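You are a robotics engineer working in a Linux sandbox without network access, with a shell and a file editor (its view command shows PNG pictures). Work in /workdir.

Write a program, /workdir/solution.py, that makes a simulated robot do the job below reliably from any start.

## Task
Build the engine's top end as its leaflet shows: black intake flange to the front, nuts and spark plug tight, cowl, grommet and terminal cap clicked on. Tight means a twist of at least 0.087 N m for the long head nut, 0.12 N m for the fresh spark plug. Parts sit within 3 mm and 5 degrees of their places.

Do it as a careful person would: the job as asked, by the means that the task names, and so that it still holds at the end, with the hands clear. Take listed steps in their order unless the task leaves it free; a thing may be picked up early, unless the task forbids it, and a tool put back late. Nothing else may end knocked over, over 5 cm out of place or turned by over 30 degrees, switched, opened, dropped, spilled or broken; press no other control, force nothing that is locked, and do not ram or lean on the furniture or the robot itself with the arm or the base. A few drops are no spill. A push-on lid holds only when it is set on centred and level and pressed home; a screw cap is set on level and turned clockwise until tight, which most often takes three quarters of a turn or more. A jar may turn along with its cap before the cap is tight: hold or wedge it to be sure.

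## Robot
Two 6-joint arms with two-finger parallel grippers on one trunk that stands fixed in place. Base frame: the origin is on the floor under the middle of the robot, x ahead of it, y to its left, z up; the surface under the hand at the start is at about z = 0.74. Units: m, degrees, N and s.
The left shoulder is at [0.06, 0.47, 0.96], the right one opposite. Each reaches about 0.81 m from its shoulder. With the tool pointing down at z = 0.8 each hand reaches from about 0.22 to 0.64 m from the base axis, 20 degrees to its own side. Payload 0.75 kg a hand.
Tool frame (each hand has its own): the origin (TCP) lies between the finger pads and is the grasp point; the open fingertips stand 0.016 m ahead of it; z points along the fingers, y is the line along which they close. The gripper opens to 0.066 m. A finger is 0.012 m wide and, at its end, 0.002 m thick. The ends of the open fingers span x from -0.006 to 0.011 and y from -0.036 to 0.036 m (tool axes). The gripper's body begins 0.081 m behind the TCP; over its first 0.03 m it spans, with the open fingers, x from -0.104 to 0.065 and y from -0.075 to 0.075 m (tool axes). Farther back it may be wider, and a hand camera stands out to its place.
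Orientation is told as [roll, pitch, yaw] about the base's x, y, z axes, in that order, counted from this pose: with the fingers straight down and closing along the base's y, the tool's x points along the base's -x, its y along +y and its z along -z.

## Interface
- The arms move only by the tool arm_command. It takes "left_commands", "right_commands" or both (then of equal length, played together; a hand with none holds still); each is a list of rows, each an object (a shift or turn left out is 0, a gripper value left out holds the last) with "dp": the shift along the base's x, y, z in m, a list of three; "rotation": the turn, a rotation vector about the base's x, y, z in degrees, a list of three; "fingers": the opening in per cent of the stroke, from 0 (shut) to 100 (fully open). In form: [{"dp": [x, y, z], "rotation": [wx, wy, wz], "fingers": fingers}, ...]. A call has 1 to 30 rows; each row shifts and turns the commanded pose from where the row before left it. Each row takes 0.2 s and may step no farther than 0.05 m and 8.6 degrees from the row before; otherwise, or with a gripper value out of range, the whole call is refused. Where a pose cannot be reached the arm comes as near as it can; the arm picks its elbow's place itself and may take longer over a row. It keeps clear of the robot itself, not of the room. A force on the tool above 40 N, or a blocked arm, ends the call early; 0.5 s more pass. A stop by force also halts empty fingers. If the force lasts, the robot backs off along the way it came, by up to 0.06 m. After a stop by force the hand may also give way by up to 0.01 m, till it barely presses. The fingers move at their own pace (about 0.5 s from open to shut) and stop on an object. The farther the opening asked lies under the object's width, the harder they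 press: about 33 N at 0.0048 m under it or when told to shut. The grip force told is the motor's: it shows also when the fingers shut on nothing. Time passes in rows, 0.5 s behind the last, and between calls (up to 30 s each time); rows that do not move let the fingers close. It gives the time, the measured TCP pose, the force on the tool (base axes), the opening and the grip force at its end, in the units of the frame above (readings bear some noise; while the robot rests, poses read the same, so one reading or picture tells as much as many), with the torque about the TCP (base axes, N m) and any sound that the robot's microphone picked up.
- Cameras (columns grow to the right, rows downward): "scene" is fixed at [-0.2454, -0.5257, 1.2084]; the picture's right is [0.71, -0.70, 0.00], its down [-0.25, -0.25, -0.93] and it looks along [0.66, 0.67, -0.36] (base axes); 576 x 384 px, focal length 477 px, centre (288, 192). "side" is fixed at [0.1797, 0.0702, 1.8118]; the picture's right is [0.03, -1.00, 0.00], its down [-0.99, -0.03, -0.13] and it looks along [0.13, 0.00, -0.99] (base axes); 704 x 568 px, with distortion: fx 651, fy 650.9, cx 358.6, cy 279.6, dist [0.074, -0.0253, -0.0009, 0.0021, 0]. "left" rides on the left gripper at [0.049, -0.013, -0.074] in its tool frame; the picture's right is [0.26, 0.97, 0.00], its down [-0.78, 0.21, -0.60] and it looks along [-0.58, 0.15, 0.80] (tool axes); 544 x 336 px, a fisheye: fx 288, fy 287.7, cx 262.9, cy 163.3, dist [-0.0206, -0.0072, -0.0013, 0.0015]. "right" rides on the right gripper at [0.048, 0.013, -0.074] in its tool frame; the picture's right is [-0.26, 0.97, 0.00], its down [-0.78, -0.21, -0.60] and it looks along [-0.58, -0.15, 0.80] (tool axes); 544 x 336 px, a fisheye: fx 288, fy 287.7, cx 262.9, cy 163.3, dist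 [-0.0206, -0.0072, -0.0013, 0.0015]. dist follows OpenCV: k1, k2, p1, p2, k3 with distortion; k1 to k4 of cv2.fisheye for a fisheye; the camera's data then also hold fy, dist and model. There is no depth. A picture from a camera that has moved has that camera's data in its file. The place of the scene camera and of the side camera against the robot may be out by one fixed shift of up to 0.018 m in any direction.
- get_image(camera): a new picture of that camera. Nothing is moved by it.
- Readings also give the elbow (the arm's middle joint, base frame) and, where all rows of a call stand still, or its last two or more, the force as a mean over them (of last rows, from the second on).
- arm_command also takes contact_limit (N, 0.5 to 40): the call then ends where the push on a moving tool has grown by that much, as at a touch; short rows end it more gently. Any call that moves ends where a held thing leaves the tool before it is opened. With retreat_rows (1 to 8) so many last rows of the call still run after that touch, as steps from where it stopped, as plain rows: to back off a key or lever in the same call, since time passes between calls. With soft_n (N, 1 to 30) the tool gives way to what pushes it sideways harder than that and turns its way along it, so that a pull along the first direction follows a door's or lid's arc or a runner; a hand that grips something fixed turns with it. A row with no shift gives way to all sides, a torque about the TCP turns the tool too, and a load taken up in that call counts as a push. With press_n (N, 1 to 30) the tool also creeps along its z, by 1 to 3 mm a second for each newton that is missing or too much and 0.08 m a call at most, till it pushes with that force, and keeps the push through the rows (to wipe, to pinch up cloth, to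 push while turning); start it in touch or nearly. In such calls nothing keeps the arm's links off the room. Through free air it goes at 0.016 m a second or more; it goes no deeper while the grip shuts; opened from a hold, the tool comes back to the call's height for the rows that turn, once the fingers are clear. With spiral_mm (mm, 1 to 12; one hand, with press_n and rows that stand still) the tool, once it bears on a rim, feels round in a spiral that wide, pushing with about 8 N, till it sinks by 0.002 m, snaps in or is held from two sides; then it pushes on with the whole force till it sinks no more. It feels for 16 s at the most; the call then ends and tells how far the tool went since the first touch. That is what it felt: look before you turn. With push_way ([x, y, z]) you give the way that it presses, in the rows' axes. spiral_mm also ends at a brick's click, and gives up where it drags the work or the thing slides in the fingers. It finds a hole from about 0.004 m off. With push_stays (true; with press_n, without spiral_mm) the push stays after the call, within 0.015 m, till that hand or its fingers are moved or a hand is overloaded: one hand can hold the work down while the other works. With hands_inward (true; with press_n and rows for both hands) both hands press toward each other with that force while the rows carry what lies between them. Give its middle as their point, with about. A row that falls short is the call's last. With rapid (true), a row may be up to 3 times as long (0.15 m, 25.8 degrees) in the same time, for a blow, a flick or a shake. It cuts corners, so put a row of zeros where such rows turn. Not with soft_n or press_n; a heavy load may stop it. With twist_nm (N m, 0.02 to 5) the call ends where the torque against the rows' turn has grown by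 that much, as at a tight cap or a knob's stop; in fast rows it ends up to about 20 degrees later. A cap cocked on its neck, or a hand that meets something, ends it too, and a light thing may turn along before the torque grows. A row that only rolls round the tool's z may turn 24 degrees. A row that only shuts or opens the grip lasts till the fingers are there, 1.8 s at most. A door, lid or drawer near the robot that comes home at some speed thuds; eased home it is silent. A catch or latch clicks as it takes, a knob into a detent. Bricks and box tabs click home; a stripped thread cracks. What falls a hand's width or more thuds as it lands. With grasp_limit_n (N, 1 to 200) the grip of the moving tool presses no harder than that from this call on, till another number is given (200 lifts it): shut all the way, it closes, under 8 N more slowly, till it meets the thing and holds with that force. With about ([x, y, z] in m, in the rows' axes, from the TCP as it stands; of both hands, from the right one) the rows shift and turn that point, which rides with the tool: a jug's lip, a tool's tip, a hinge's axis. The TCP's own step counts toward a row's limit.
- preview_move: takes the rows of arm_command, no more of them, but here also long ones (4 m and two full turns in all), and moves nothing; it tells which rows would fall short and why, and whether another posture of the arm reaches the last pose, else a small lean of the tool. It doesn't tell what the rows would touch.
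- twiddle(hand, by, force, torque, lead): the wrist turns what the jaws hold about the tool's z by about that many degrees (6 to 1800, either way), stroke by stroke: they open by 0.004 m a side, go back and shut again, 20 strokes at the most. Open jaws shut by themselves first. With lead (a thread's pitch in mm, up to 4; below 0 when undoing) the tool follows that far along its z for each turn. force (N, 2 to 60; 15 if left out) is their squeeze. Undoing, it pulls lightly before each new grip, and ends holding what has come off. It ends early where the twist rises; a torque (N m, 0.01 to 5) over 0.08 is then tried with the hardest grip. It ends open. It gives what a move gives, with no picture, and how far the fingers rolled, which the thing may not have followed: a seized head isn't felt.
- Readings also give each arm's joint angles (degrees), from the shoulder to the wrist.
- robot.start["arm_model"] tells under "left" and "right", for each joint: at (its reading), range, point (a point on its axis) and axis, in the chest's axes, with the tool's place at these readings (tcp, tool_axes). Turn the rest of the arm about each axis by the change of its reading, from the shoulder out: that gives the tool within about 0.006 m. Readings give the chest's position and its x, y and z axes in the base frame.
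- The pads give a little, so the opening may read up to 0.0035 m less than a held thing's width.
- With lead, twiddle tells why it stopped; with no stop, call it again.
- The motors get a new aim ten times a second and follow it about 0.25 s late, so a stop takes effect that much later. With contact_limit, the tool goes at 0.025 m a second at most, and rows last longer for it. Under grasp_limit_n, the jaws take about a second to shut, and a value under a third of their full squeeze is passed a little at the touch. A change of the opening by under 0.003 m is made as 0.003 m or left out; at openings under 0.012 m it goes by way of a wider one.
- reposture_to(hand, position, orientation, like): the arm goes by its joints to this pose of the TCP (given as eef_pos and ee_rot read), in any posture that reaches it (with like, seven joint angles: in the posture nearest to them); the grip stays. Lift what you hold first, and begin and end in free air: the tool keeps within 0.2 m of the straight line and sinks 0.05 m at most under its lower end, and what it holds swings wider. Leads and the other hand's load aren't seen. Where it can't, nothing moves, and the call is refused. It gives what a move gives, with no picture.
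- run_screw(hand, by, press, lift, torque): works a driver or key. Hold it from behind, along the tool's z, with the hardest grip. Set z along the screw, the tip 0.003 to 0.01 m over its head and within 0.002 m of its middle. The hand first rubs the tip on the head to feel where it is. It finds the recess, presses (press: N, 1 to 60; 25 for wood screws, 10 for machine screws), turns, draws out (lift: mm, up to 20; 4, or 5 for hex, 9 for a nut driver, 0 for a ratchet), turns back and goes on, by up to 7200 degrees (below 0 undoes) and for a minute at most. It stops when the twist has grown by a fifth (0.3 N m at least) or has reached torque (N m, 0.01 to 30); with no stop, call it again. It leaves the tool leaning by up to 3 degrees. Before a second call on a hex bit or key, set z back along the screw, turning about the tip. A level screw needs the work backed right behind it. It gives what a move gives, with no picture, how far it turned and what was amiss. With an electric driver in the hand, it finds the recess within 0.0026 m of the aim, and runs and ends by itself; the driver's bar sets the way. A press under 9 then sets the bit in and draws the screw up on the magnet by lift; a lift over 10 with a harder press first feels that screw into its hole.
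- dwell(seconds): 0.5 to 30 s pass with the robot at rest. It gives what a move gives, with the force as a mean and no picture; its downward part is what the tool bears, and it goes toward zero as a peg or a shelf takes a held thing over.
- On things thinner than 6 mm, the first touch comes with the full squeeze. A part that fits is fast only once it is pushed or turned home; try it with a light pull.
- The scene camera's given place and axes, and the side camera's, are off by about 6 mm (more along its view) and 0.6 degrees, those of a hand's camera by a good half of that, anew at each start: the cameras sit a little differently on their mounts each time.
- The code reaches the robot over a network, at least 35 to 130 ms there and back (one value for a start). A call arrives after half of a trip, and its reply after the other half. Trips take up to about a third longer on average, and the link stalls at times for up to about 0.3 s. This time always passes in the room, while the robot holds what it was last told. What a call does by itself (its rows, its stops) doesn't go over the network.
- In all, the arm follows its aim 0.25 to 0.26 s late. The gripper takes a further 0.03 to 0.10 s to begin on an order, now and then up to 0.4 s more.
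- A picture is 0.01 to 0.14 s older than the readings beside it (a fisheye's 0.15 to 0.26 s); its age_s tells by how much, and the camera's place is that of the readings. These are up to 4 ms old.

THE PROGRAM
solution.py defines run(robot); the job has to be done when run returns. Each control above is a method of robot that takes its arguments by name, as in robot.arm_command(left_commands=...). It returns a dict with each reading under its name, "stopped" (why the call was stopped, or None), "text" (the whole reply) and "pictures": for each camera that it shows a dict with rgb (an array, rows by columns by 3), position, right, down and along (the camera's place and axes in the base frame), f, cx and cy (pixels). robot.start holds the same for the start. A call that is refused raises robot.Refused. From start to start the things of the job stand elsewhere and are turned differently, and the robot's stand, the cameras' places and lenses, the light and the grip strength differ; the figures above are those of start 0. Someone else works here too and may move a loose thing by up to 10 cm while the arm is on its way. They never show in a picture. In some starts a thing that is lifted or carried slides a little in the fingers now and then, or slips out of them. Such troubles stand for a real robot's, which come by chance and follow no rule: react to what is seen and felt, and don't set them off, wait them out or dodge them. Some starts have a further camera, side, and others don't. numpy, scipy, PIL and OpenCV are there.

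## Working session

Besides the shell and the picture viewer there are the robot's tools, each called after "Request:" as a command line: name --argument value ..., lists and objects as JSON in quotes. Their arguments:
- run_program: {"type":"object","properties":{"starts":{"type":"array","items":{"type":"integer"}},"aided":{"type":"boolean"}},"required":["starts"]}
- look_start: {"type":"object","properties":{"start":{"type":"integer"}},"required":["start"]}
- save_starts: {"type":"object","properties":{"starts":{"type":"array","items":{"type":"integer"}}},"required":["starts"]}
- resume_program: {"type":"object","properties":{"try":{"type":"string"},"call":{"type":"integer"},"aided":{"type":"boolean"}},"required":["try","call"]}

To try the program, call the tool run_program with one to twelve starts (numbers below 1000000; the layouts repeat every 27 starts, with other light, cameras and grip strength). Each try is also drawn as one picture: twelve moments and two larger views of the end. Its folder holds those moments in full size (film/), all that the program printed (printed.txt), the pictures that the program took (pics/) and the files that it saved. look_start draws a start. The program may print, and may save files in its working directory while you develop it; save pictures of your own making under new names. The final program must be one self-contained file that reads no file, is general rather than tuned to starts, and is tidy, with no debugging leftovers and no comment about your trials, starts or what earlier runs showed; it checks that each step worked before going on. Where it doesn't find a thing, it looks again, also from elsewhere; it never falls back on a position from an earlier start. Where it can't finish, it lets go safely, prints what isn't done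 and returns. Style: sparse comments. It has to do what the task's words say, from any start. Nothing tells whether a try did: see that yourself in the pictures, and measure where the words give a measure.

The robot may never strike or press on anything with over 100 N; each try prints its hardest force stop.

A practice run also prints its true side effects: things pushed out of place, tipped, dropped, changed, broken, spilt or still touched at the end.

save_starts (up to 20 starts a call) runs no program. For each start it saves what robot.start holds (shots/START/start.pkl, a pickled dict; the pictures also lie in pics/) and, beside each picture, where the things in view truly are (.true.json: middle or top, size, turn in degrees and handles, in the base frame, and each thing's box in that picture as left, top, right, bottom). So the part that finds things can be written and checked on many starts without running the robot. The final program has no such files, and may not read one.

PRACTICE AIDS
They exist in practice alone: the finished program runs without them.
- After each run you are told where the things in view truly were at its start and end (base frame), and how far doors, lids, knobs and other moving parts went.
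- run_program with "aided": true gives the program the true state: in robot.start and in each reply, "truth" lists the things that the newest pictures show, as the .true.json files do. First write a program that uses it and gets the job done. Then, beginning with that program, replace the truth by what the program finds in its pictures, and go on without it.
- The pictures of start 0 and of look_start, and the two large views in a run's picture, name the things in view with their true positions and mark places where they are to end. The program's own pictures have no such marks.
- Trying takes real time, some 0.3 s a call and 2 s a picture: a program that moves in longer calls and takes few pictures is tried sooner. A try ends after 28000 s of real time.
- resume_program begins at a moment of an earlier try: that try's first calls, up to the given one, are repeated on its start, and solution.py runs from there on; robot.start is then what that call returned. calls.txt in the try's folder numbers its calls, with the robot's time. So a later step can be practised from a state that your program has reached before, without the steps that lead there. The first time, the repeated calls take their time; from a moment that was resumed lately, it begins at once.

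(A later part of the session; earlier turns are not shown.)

View /workdir/w/m1.png

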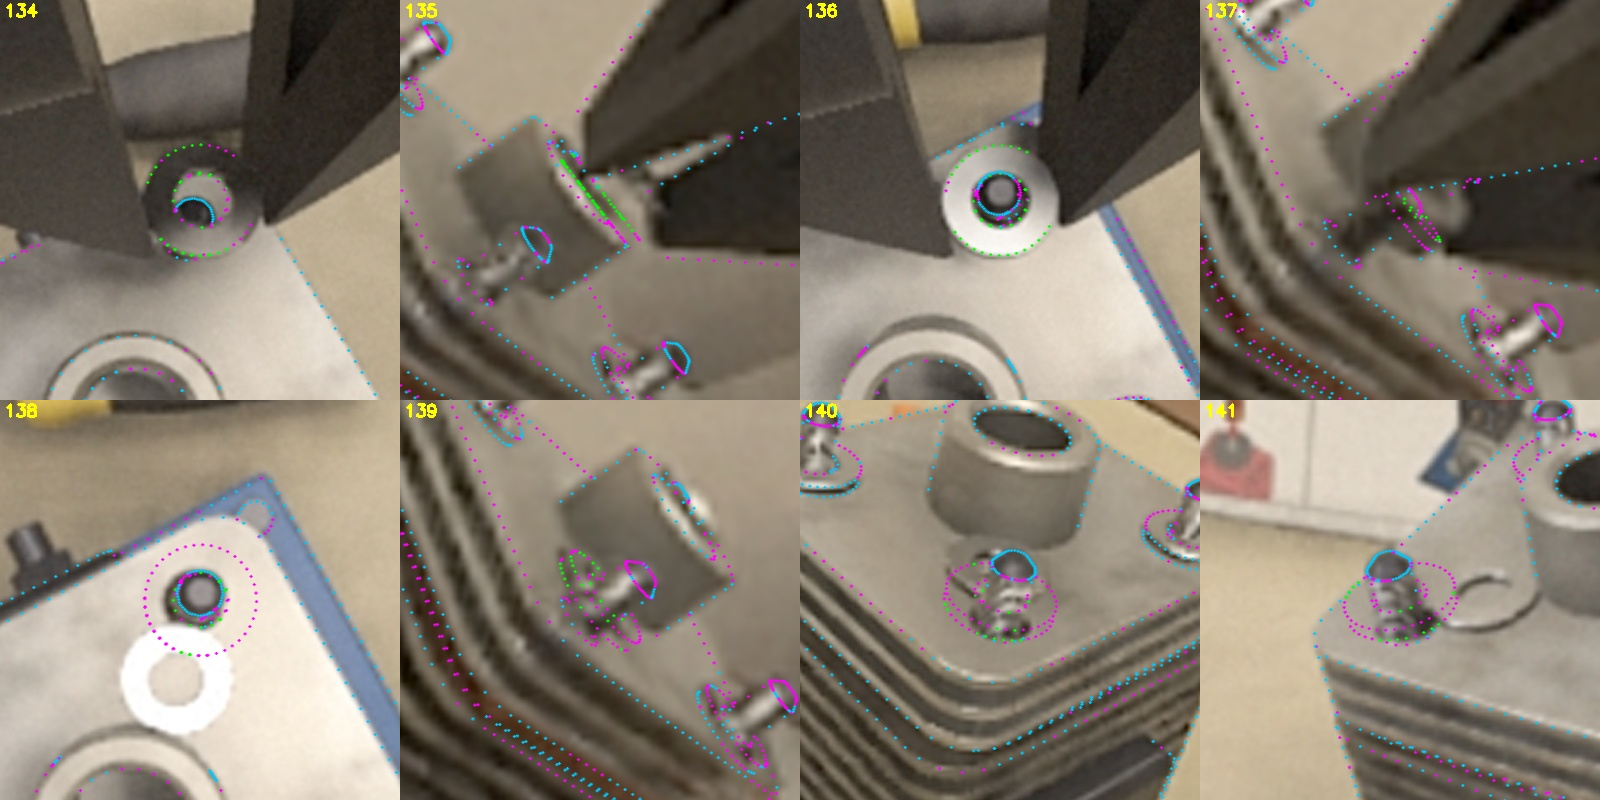

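View /workdir/w/m.png

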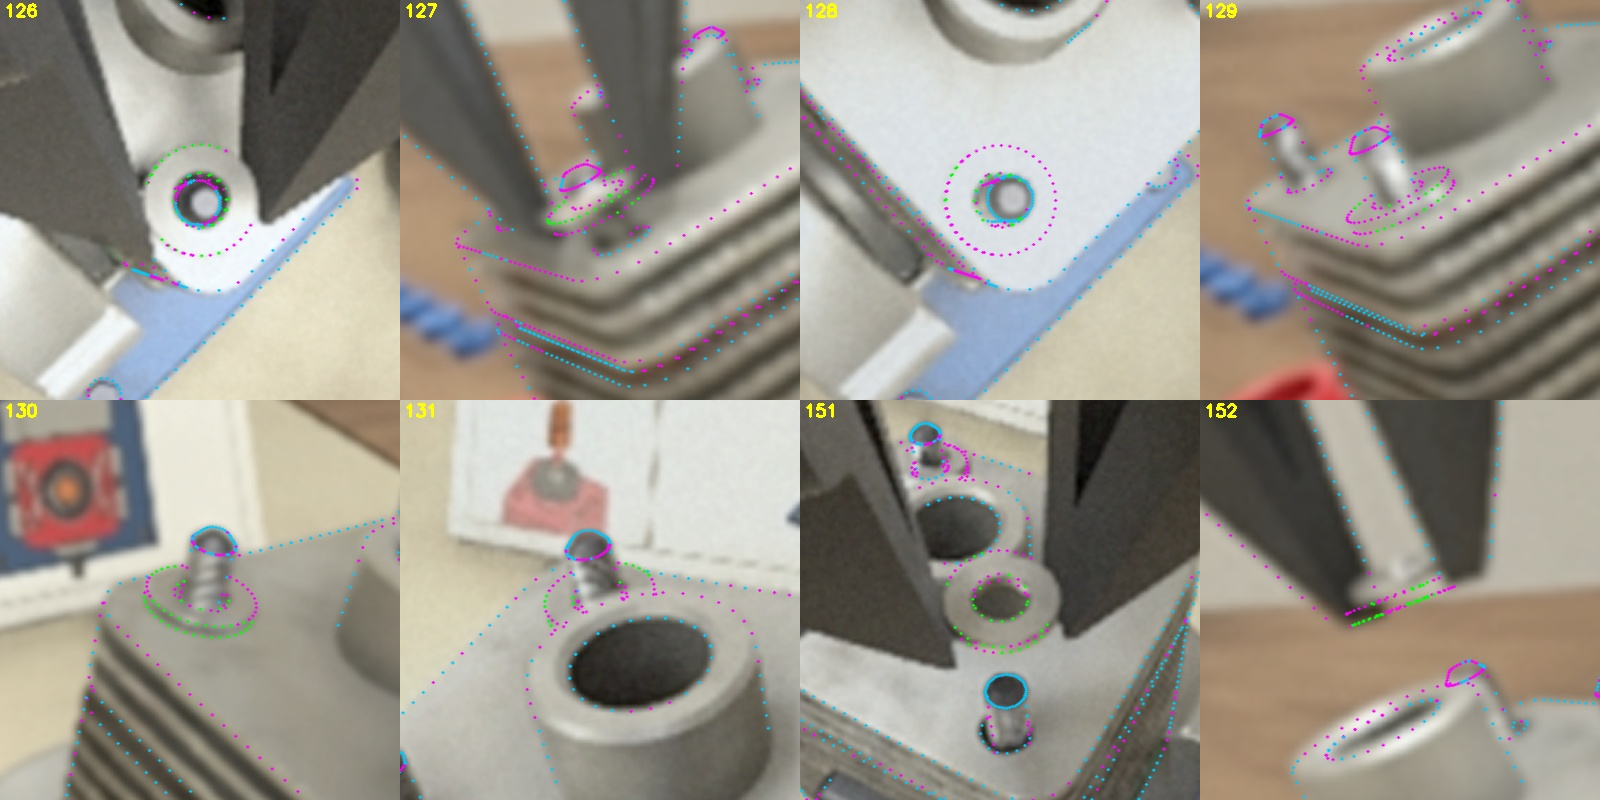

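```bash
cd /workdir; cat w/src/g_find.py; cat w/dev.py; cat w/src/z*.py w/devhook.py 2>/dev/null
```

```text
# ---------------------------------------------------------------- finding things

CELL = 2
GROUND = np.stack(np.meshgrid(*[np.arange(c, c + n, CELL) for c, n in zip(Relief.CORNER, Relief.SIZE)], indexing='ij'), -1)


def cell(point):
    return tuple(np.clip(np.round((point[:2] - Relief.CORNER) / CELL).astype(int), 0, np.array(GROUND.shape[:2]) - 1))


def footprints(views):
    """The cells of the table that the views show, and those of them where something stands."""
    seen, bare = np.zeros((2,) + GROUND.shape[:2])
    for view in views:
        near = norm(GROUND - view.eye[:2]) < 330
        points = np.c_[GROUND[near], np.full(near.sum(), 3)]
        uv, weight = view.project(points), norm(points - view.eye) ** -2.0
        seen[near] += weight * view.shows(uv)
        bare[near] += weight * view.at(view.bare, uv)
    return seen > 0, (seen > 0) & (bare <= 0.35 * seen)


def covered(bodies, margin=0):
    mask = np.zeros(GROUND.shape[:2], np.uint8)
    for body in bodies:
        for solid in body.shape.solids:
            cells = (carry(body.pose, solid.corners)[:, :2] - Relief.CORNER) / CELL
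            cv2.fillConvexPoly(mask, cv2.convexHull(np.round(cells[:, ::-1]).astype(np.int32)), 1)
    return widened(mask, margin // CELL) > 0


def nearest_views(views, point, count):
    around = point + np.r_[np.eye(3), -np.eye(3)] * 4
    views = sorted(views, key=lambda view: norm(view.eye - point))
    return list(islice((view for view in views if view.shows(view.project(around)).all()), count))


def neighbours(bodies, point, reach=130):
    return [body for body in bodies if norm(body.pose[:2, 3] - point[:2]) < reach]


def play(kind):
    return min(7 + kind.radius / 5, 14)


def box_grid(step, *reaches):
    return np.stack(np.meshgrid(*[square_grid(reach, step)[0, :, 1] for reach in reaches], indexing='ij'), -1)


def slid(part, views, blockers, grid, lenient=0.0):
    """Shifts a part to the point of this grid where its edges match the views best. Gives that match."""
    total, count, axes = np.zeros(grid.shape[:3]) - 1e-6 * norm(grid), 10, (part.pose @ inverse(part.local))[:3, :3]
    for view in views:
        edges = view.outline(part, blockers)
        if len(edges) > 8:
            here, *moved = view.project(part.middle + np.r_[np.zeros((1, 3)), axes.T])
            scores = view.matches(part.pose, edges, grid @ (moved - here))
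            total += len(edges) * (scores + lenient * (maximum_filter(scores, 3) - scores))
            count += len(edges)
    part.local = shift(*grid.reshape(-1, 3)[total.argmax()]) @ part.local
    return total.max() / count


def search(part, views, blockers, guesses, grid, loose):
    """Finds a part near one of these poses, the nearer to the first the likelier. Gives the share of its edges that show."""
    pairs, reaches = [(view, part) for view in views], (7, 5, 4, 3) * (part.kind is not WASHER) + (2, 2, 1.5, 1.5)

    def doubt():
        return norm(offset(part.local, guesses[0]) / spread(600, 150))

    def fitted(guess):
        part.local = guess
        support = share(refine(pairs, {part: (guess, loose)}, blockers, reaches)[0])
        return support - doubt(), support, part.local

    def moved(guess):
        part.local = guess
        return slid(part, views, blockers, grid) - doubt() / 2, part.local
    fits = [fitted(guesses[0])]
    if part.parent is None or fits[0][0] < part.kind.sure + 0.2:
        fits += [fitted(pose) for _, pose in sorted(map(moved, guesses), key=lambda m: -m[0])[:5]]
    _, support, part.local = max(fits, key=lambda f: f[0] - (part.parent is not None and not between_pads(part.shape, f[2], views[0].gap)))
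    return support


def fit(part, views, blockers, loose, reach=0, anchors=()):
    """Fits a resting part to the views. Gives the share of its edges that they confirm."""
    free = {view.hand: (view.hand.local, spread(0.12, 0.5)) for view in views}
    free[part] = part.local, loose
    pairs = dict.fromkeys((view, body) for view in views for body in [part, *anchors])
    support, _ = refine(pairs, free, blockers, (9, 7, 6, 5)[4 - reach:] + (4, 3, 2, 1.5, 1.5))
    return share({pair: value for pair, value in support.items() if pair[1] is part})


def has_its_colour(part, views):
    """Whether the middling colour just inside a part's edges is that of its kind."""
    tints = [np.zeros((1, 3))]
    for view in views:
        edges = view.outline(part)
        P = carry(part.pose, edges[:, :3])
        side = unit(np.cross(P - view.eye, edges[:, 3:] @ part.pose[:3, :3].T))
        P = np.r_[P + 1.5 * side, P - 1.5 * side]
        tints.append(view.at(view.tints, view.project(P[hidden(part, P + 60 * unit(P - view.eye), view.eye)])))
    wanted = part.kind.tint
    return (np.abs(np.median(np.concatenate(tints), 0) - wanted) < [0.7, 0.15, 0.12] + [0, 0.3, 0.45] * np.abs(wanted)).all()


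def intake_evidence(barrel, views, blockers):
    """Above 0 where the views show the orange intake port on the side where the barrel's frame has it."""
    total = 0.0
    for side in 1, -1:
        port = carry(barrel.pose, [(-34.5 * side, y, 24 + z) for y, z in circle(2, count=4)])
        for view in views:
            facing, uv = unit(view.eye - port[0]) @ barrel.pose[:3, 0] * -side, view.project(port)
            if facing > 0.3 and view.shows(uv).all() and not any(hidden(b, port, view.eye).any() for b in blockers if b is not barrel):
                _, red, blue = view.at(view.tints, uv).mean(0)
                total += side * facing * np.clip(red - blue - 0.35, -0.3, 0.6)
    return total


def placements(kind, rests, ground):
    """Every place where a thing of this kind could rest on these cells, roughly."""
    half = int(max(kind.radius, kind.height) / CELL) + 2
    i, j = cell(np.zeros(2))
    for rest in rests:
        outline = covered([Part(kind, rest)])[i - half:i + half + 1, j - half:j + half + 1].astype(np.float32)
        cover = cv2.filter2D(ground.astype(np.float32), -1, outline / outline.sum(), borderType=cv2.BORDER_CONSTANT)
        points, cover = GROUND[cover > 0.5], cv2.GaussianBlur(cover, (0, 0), 2)[cover > 0.5]
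        while len(points):
            point = points[cover.argmax()]
            yield shift(*point) @ rest
            others = np.abs(points - point).max(1) > 1.3 * play(kind)
            others &= (cover > min(cover.max() - 0.1, 0.62 if kind.lies else 1)) | (norm(points - point) > 0.8 * half * CELL)
            points, cover = points[others], cover[others]


def rests_on(part, relief):
    """Whether a part would lie on what is under it, neither sunk into it nor in the air."""
    points = carry(part.pose, part.shape.corners * [0.6, 0.6, 1])
    return relief.depth(points, 0) < 2.5 and relief.depth(points - [0, 0, 4], 0) > 0


def detect(kind, poses, views, bodies, allowed, count=1):
    """The best things of this kind that the views show near these poses, each with the share of its edges that show."""
    parts, grid = [Part(kind, pose) for pose in poses], box_grid(play(kind) / 11.01, play(kind), play(kind), 0)

    def match(part, looks):
        return slid(part, nearest_views(views, part.middle, looks), neighbours(bodies, part.middle, 90) * (kind is RAILS), grid, 0.5)
    if len(parts) > 300 * count:
        parts = sorted(parts, key=lambda part: -match(Part(kind, part.pose), 1))[:150 * count]
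    fitted, hands = [], [view.hand.local for view in views]
    for part in sorted(parts, key=lambda part: -match(part, 3))[:100 * count]:
        if len(fitted) < 6 + 5 * count and sum(norm(part.middle - other.middle) < 8 for _, other in fitted) < 5 and allowed(part):
            seen_by = nearest_views(views, part.middle, 4)
            loose = spread([6, 6, 5] if kind.height < 3 else [1.5, 1.5, 5], [3, 3, 0.6])
            fitted.append((fit(part, seen_by, neighbours(bodies, part.middle), loose) if seen_by else 0, part))
            for view, hand in zip(views, hands):
                view.hand.local = hand
    best = []
    for support, part in sorted(fitted, key=lambda f: -f[0]):
        if support > part.sure and all(norm((part.middle - other.middle)[:2]) > 1.5 * kind.radius for _, other in best):
            best.append((support, part))
    return best[:count]


def opened(mask, radius):
    disc = cv2.getStructuringElement(cv2.MORPH_ELLIPSE, (2 * (radius // CELL) + 1,) * 2)
    return cv2.morphologyEx(mask.astype(np.uint8), cv2.MORPH_OPEN, disc) > 0


def without_shadows(taken, known):
    """The taken cells but for the known ones and the scraps that hang on to these."""
    labels = cv2.connectedComponents(opened(taken & ~known, 4).astype(np.uint8))[1]
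    scraps = np.unique(labels[widened(known.astype(np.uint8), 2) > 0])
    scraps = scraps[(scraps > 0) & (np.bincount(labels.ravel())[scraps] < 300)]
    return taken & ~known & ~np.isin(labels, scraps)


def behind_the_rim(taken):
    x, y = np.moveaxis(GROUND, -1, 0)
    rim = (taken[:, np.abs(y[0]) < 300].mean(1) > 0.8) & (x[:, 0] < -180)
    return x > x[rim, 0].max(initial=-999)


def on_table(taken):
    """The cells that belong neither to the table's surroundings nor to a leaflet."""
    vast = cv2.morphologyEx(taken.astype(np.uint8), cv2.MORPH_OPEN, np.ones((41, 61), np.uint8))
    return (widened(vast, 7) == 0) & behind_the_rim(taken)


def clutter_heights(unknown, body_front):
    """Heights to keep above, for cells that hold unknown things: wider things count as higher, and leaflets lean back."""
    x = GROUND[..., 0]
    things = (opened(unknown, 4) & behind_the_rim(unknown)).astype(np.uint8)
    heights = np.where(things, np.minimum(8 + 2.3 * CELL * cv2.distanceTransform(things, cv2.DIST_L2, 3), 60), -0.5)
    walls = cv2.morphologyEx(things * (x > 100), cv2.MORPH_CLOSE, np.ones((1, 41), np.uint8))
    walls = np.maximum.accumulate(cv2.morphologyEx(walls, cv2.MORPH_OPEN, np.ones((11, 61), np.uint8)), 0)
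    heights = np.where(walls, np.clip(2.3 * CELL * np.cumsum(walls, 0), heights, 280), heights)
    heights[x < body_front] = 98
    return np.kron(heights, np.ones((CELL, CELL))).astype(np.float32)
import glob,pickle,sys,os,time
sys.path.insert(0,'/workdir/w')
for f in sorted(glob.glob('/workdir/w/src/[a-y]_*.py')): exec(compile(open(f).read(),f,'exec'))
from mont import mont
np.set_printoptions(precision=2,suppress=True,linewidth=200)
def rpy_pose(p,rpy):
    T=np.eye(4); T[:3,:3]=Rotation.from_euler('xyz',rpy,degrees=True).as_matrix(); T=T@DOWN; T[:3,3]=np.array(p)*1e3; return T
def cam_pose(p):
    T=np.eye(4); T[:3,:3]=Rotation.from_matrix(np.c_[p['right'],p['down'],p['along']]).as_matrix(); T[:3,3]=np.array(p['position'])*1e3; return T
def old(run,i,start='*'):
    f=sorted(glob.glob('/workdir/runs/%03d_start%s/%02d_*.pkl'%(run,start,i)))[0]; r=pickle.load(open(f,'rb')); h=list(r['pictures'])[0]; p=r['pictures'][h]
    T=rpy_pose(r[h+'_eef_pos'],r[h+'_ee_rot']); v=View(p,T,inverse(T)@cam_pose(p),r[h+'_finger_gap']*1e3); v.r=r; v.h=h; v.read=T; v.p=p; v.name='%d_%d'%(run,i); return v
def drawv(v,bodies,size=500,blockers=(),pad=15,gamma=1.,box=None,dots=True):
    U=[];C=[]
    for b in bodies:
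        e=v.outline(b,list(bodies)+list(blockers))
        if len(e):
            P,uv,n,_=v.across(b.pose,e); d,t=v.find_edges(uv,n,1.5); U.append(uv); C.append((t>.15)&(abs(d)<.8))
    if not U: U=[np.array([[0,0],[543,335.]])]; C=[np.zeros(2,bool)]
    uv=np.concatenate(U); ok=np.concatenate(C); c=uv if box is None else v.project(box)
    x0,y0=np.clip(c.min(0)-pad,0,[500,290]).astype(int); x1,y1=np.clip(c.max(0)+pad,[x0+20,y0+20],[544,336]).astype(int)
    s=size/max(x1-x0,y1-y0); a=v.rgb[y0:y1,x0:x1,::-1]
    if gamma!=1: a=((a/255.)**gamma*255).astype(np.uint8)
    a=cv2.resize(a,None,fx=s,fy=s,interpolation=cv2.INTER_CUBIC)
    if dots:
      for p,k in zip(uv,ok): cv2.circle(a,tuple(int(x) for x in ((p-[x0,y0]+.5)*s-.5)*16),18,(0,255,0) if k else (255,0,255),-1,cv2.LINE_AA,4)
    return np.ascontiguousarray(a[::-1,::-1])
def fitshape(make,par,names,pairs,free,reaches=(4,3,2,2,1.5,1.5),blockers=lambda v:(),pri=3.):
    """pairs: (view, body); make(par,view)->Shape"""
    frames=list(free); nf=len(names); p0=dict(par)
    for reach in reaches:
        N=nf+6*len(frames); H=np.zeros((N,N)); g=np.zeros(N); cache={}; res=[]
        for v,b in pairs:
            key=v.gap if getattr(make,'gap',0) else 0
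            if key not in cache:
                s0=make(par,v); D=[]
                for n in names:
                    for eps in (1e-3,-1e-3):
                        s1=make({**par,n:par[n]+eps},v)
                        if s1.edges.shape==s0.edges.shape and abs(s1.edges[:,:3]-s0.edges[:,:3]).max()<.3: break
                    D.append((s1.edges[:,:3]-s0.edges[:,:3])/eps if s1.edges.shape==s0.edges.shape else 0*s0.edges[:,:3])
                s0.edges=np.c_[s0.edges,np.arange(len(s0.edges))]; cache[key]=s0,np.array(D).reshape(nf,len(s0.edges),3)
            s0,D=cache[key]; b.shape=s0; T=b.pose
            e=s0.edges[s0.facing(carry(inverse(T),v.eye))]; e=e[v.shows(v.project(carry(T,e[:,:3])))]
            for o in [b]+list(blockers(v)):
                k=inverse(o.pose); e=e[~o.shape.hides(carry(k@T,e[:,:3]),carry(k,v.eye))]
            if len(e)<4: continue
            P,uv,n,sl=v.across(T,e); d,t=v.find_edges(uv,n,reach); J=np.zeros((len(P),N)); i=e[:,-1].astype(int)
            J[:,:nf]=((D[:,i]@T[:3,:3].T)*sl).sum(2).T
            for k,f in enumerate(frames):
                sg=(f in b.chain())-(f in v.camera.chain())
                if sg:
                    A=f.parent.pose[:3,:3] if f.parent else np.eye(3); J[:,nf+6*k:nf+6*k+6]=sg*np.c_[np.radians(np.cross(P-f.pose[:3,3],sl))@A,sl@A]
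            w=t/(1+(d/(.3*reach))**2)/(.4*reach)**2; c=np.flatnonzero(abs(J).sum(0)); H[np.ix_(c,c)]+=J[:,c].T@(J[:,c]*w[:,None]); g+=J.T@(w*d); res.append(abs(d[t>.3])); v.sup=np.mean((t>.15)&(abs(d)<.8))
        pr=np.concatenate([np.full(nf,pri**-2.)]+[np.asarray(free[f][1],float)**-2 for f in frames]); dr=np.concatenate([[par[n]-p0[n] for n in names]]+[offset(f.local,free[f][0]) for f in frames])
        x=np.linalg.solve(H+np.diag(pr),g-pr*dr)
        for i,n in enumerate(names): par[n]+=x[i]
        for k,f in enumerate(frames): f.local=nudged(f.local,x[nf+6*k:nf+6*k+6])
    C=np.linalg.inv(H+np.diag(pr))
    print(' '.join('%s=%.2f(%.2f)'%(n,par[n],C[i,i]**.5) for i,n in enumerate(names)),'| med %.3f'%np.median(np.concatenate(res)),'sup %.2f'%np.mean([v.sup for v,b in pairs if hasattr(v,'sup')]))
def nv(run,start,i):
    d='/workdir/runs/%03d_start%d/v%04d'%(run,start,i); r=pickle.load(open(d+'.pkl','rb')); p=dict(r['pic']); p['rgb']=cv2.imread(d+'.png')[:,:,::-1]
    v=View(p,r['hand'],r['mount'],r['gap']); v.r=r; v.q=r['q']; v.side=r['side']; v.n=i; return v
def crop(v,P,R,size=450,gamma=.75):
    c=v.project(np.array(P,float)); s=size/2/(R*288/norm(np.array(P)-v.eye))
    A=np.array([[-s,0,size/2+s*c[0]],[0,-s,size/2+s*c[1]]]); a=cv2.warpAffine(np.ascontiguousarray(v.rgb[:,:,::-1]),A,(size,size),flags=cv2.INTER_CUBIC)
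    return ((a/255.)**gamma*255).astype(np.uint8),A
def over(v,P,R,bodies,size=450,gamma=.75):
    a,A=crop(v,P,R,size,gamma)
    for b in bodies:
        e=v.outline(b,bodies)
        if len(e):
            _,uv,n,_=v.across(b.pose,e); d,t=v.find_edges(uv,n,1.5)
            for p,k in zip(uv,(t>.15)&(abs(d)<.8)): cv2.circle(a,tuple(int(x) for x in (A@np.r_[p,1])*16),16,(0,255,0) if k else (255,0,255),-1,cv2.LINE_AA,4)
    return a
NAMED = dict(base=BASE_GASKET, barrel=BARREL, copper=COPPER_GASKET, head=HEAD, washer=WASHER, nut=NUT, plug=PLUG, cowl=COWL, grommet=GROMMET, cap=CAP)
def st(run,start,tag):
    S=pickle.load(open('/workdir/runs/%03d_start%d/%s.state'%(run,start,tag),'rb')); out=[]
    for n,T,m,h in S['parts']:
        p=Part([k for k in KINDS if k.name==n][0],T); p.mounted=m; p.side=h; out.append(p)
    return out
class Fake:
    def __init__(s): s.start={}
    def put(s,side,q,gap=66.):
        T=shift(60,470 if side=='left' else -470,960)@links(q)[2]
        s.start.update({side+'_eef_pos':T[:3,3]/1e3,side+'_ee_rot':Rotation.from_matrix((T@DOWN)[:3,:3]).as_euler('xyz',degrees=True),side+'_finger_gap':gap/1e3})
def offline(run,start,tag):
    global START,ORIGIN,log,DEV
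    src=open('/workdir/w/devhook.py').read(); DEV={}; START=start; log=lambda *a:print(*a)
    exec(src[src.index('LAY='):src.index('START =')],globals()); ORIGIN=np.array([440+LAY[start%27][0],30+LAY[start%27][1],740.])
    exec(src[src.index('NAMED = '):src.index('def shot(')],globals())
    f=Fake(); S=pickle.load(open('/workdir/runs/%03d_start%d/%s.state'%(run,start,tag),'rb'))
    for side,c in zip(('left','right'),S['arms']): f.put(side,c['command'])
    globals()['shot']=lambda *a,**k:None
    return load(f,run,tag)
SURV={s:(34 if s<=116 else 35 if s in(118,119,120,121,123,125) else 36) for s in range(108,135)}
def survey(start):
    run=SURV[start]; out=[]
    for l in open('/workdir/runs/%03d_start%d/log.txt'%(run,start)):
        if ' survey ' in l and 'SAVED' not in l:
            a,b=l.split()[2:4]; out+=[nv(run,start,i) for i in range(int(a),int(b))]
    b=offline(run,start,'survey')
    for v in out: v.arm=getattr(b.rig,v.side); v.hand.local=v.arm.calibration.hand(v.q)
    return b,out


# ================================================================ DEV
import pickle, time, sys, os, traceback
np.set_printoptions(precision=2, suppress=True, linewidth=200)
DEV = dict(calls=0, n=0, views=[], t0=time.time())
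_call, _look = Rig.call, Arm.look
LOG = open('log.txt', 'w')
def log(*a): print('[%d|%d]' % (DEV['calls'], DEV['n']), *a, flush=True, file=LOG)
def call(self, name, **k):
    r = _call(self, name, **k); DEV['calls'] += 1
    if name != 'get_image' and (r.get('stopped') or 'short' in r.get('text', '')):
        log('STOP', name, r.get('stopped'), [l[:300] for l in r['text'].split('\n') if 'short' in l or 'note' in l.lower()])
    if name == 'get_image': DEV['pic'] = list(r['pictures'].values())[0]; DEV['truth'] = r.get('truth')
    return r
def look(self):
    v = _look(self); v.n = DEV['n']
    p = {k: x for k, x in DEV['pic'].items() if k != 'rgb'}
    cv2.imwrite('v%04d.png' % v.n, v.rgb[:, :, ::-1])
    extra = DEV['snap']() if 'snap' in DEV else {}
    pickle.dump(dict(pic=p, side=self.side, q=v.q, hand=v.hand.local, mount=self.mount, gap=v.gap, truth=DEV['truth'], call=DEV['calls'],
                     other=self.rig.other(self).hand, other_gap=self.rig.other(self).gap, **extra), open('v%04d.pkl' % v.n, 'wb'))
    DEV['n'] += 1
    return v
Rig.call, Arm.look = call, look

LAY={0:(0,0),1:(0,0),3:(0,0),21:(0,0),5:(0,-50),6:(0,-50),23:(0,-50),15:(0,50),26:(0,50),11:(0,100),8:(50,0),10:(50,0),12:(50,0),13:(50,0),19:(50,0),25:(50,0),4:(50,-50),16:(50,-50),18:(50,-50),22:(50,-50),9:(50,-100),24:(50,100),20:(100,0),2:(100,-50),7:(100,-100),14:(100,50),17:(150,0)}
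START = int(os.getcwd().split('start')[-1].split('_')[0])
ORIGIN = np.array([440 + LAY[START % 27][0], 30 + LAY[START % 27][1], 740.])
def shots():
    sys.path.insert(0, '/workdir/w'); c = os.getcwd(); os.chdir('/workdir'); import tr; T = tr.truth(START % 27); os.chdir(c)
    return [(t['name'], np.array(t['centre']) * 1e3 - ORIGIN, t['yaw'], t.get('tilt', 0), np.array(t['size']) * 1e3) for t in T]

NAMED = dict(base=BASE_GASKET, barrel=BARREL, copper=COPPER_GASKET, head=HEAD, washer=WASHER, nut=NUT, plug=PLUG, cowl=COWL, grommet=GROMMET, cap=CAP)
def kind_of(n): return NAMED.get(n.split()[0] if 'gasket' in n else n.split()[-1])
def error_of(part):
    c = [(np.array(t['centre']) * 1e3 - ORIGIN, t) for t in DEV.get('truth') or [] if kind_of(t['name']) is part.kind]
    if not c: return 'unseen'
    p, t = min(c, key=lambda c: norm(c[0] - part.middle)); mid = carry(part.pose, [-3 * (part.kind is BARREL), 0, part.kind.height / 2])
    return 'TRUE%s err%s yaw %.0f tilt %s' % (p.round(), (mid - p).round(1), wrapped(heading(part.pose[:, 0]) - t['yaw'] - 90, part.kind.period or 1), t.get('tilt', 0))
def save(bench, tag, seats=()):
    S = dict(calls=DEV['calls'], n=DEV['n'], arms=[dict(shoulder=a.calibration.shoulder, values=a.calibration.values, sights=a.calibration.sights, mount=a.mount, command=a.command, bias=a.bias, drift=a.drift, held_gap=a.held_gap) for a in bench.rig.arms],
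             parts=[(p.kind.name, p.local, p.mounted, p.parent and p.parent.side) for p in bench.things], unknown=bench.unknown, seats=[(s.done, s.part and bench.things.index(s.part)) for s in seats], staged=[p.staged for p in bench.things], last_seen={k.name: v for k, v in bench.last_seen.items()})
    pickle.dump(S, open('%s.state' % tag, 'wb'))
def load(robot, run, tag):
    S = pickle.load(open('/workdir/runs/%03d_start%d/%s.state' % (run, START, tag), 'rb')); rig = Rig.__new__(Rig)
    rig.robot, rig.reply, rig.still, rig.clicks = robot, dict(robot.start), False, 0; rig.arms = []
    for side, c in zip(('left', 'right'), S['arms']):
        s = 1 if side == 'left' else -1
        a = Arm.__new__(Arm); a.rig, a.side, a.shoulder = rig, side, shift(60, s * 470, 960); a.parked = joints_for(inverse(a.shoulder) @ tool_pose((330, s * 370, 1040), -s * 20, 3))
        a.calibration = Calibration(c['shoulder']); a.calibration.values = c['values']; a.calibration.sights = c['sights']
        a.slipped = False; a.mount, a.command, a.bias, a.drift, a.held, a.held_gap = c['mount'], c['command'], np.zeros(6), c['drift'], None, c.get('held_gap', 0); rig.arms.append(a)
    rig.left, rig.right = rig.arms; DEV['calls'] = S['calls']; b = Bench(rig)
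    for n, T, m, h in S['parts']:
        p = Part([k for k in KINDS if k.name == n][0], T); p.mounted = m; b.things.append(p)
        if h: p.parent = getattr(rig, h); p.parent.held = p
    if 'unknown' in S: b.unknown = S['unknown']; b.unseen[:] = False; b.floor = clutter_heights(b.unknown, rig.left.base[0, 3] + 116); DEV['n'] = S['n']
    b.seats = seats()
    for p, f in zip(b.things, S.get('staged', ())): p.staged = f
    b.last_seen = {k: S['last_seen'][k.name] for k in KINDS if k.name in S.get('last_seen', {})}
    for s, (done, i) in zip(b.seats, S.get('seats', ())): s.done, s.part = done, None if i is None else b.things[i]
    return b
def shot(views, bodies, part, tag='o'):
    ims = []
    for v in views:
        c = v.project(part.middle); R = int((part.kind.radius * 1.25 + part.kind.height * .3 + 16) * 288 / norm(part.middle - v.eye)); s = 200 / R
        A = np.array([[-s, 0, 200 + s * c[0]], [0, -s, 200 + s * c[1]]]); a = cv2.warpAffine(np.ascontiguousarray(v.rgb[:, :, ::-1]), A, (400, 400), flags=cv2.INTER_CUBIC); a = ((a / 255.) ** .75 * 255).astype(np.uint8)
        for b in bodies:
            e = v.outline(b, bodies)
            if len(e):
                P, uv, n, _ = v.across(b.pose, e); d, t = v.find_edges(uv, n, 1.5)
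                for p, k in zip(uv, (t > .15) & (abs(d) < .8)): cv2.circle(a, tuple(int(x) for x in (A @ np.r_[p, 1]) * 16), 14, ((0, 255, 0) if b is part else (255, 200, 0)) if k else (255, 0, 255), -1, cv2.LINE_AA, 4)
        cv2.putText(a, str(v.n), (4, 16), 0, .55, (0, 255, 255), 2); cv2.imwrite('%s%04d.jpg' % (tag, v.n), a)
def true_of(name):
    return [(np.round(np.array(t['centre']) * 1e3 - ORIGIN), t['yaw'], t.get('tilt')) for t in DEV['truth'] or [] if name in t['name']]
_call2 = Rig.call
def call2(self, name, **k):
    r = _call2(self, name, **k)
    if r.get('sound') or 'sound' in r.get('text', '').lower() or 'heard' in r.get('text', '').lower(): log('SOUND', {k: v for k, v in r.items() if 'sound' in k}, [l for l in r['text'].split('\n') if 'sound' in l.lower() or 'heard' in l.lower()])
    return r
Rig.call = call2
TRACE = []
_call3 = Rig.call
def call3(self, name, **k):
    r = _call3(self, name, **k)
    if name != 'get_image' and hasattr(self, 'arms'):
        side = 'left' if 'left_commands' in k or k.get('hand') == 'left' else 'right'; a = getattr(self, side); rows = k.get(side + '_commands', [])
        e = dict(call=DEV['calls'], name=name, side=side, before=a.command.copy(), q=a.q, rows=rows, t=r['time_s'], force=a.reading('force'), torque=a.reading('torque'), gap=a.gap, stopped=r.get('stopped'), opts={x: y for x, y in k.items() if 'commands' not in x}, hand=a.hand, joints=r[side + '_joint angles'])
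        with open('trace.pkl', 'ab') as f: pickle.dump(e, f)
    return r
Rig.call = call3
```

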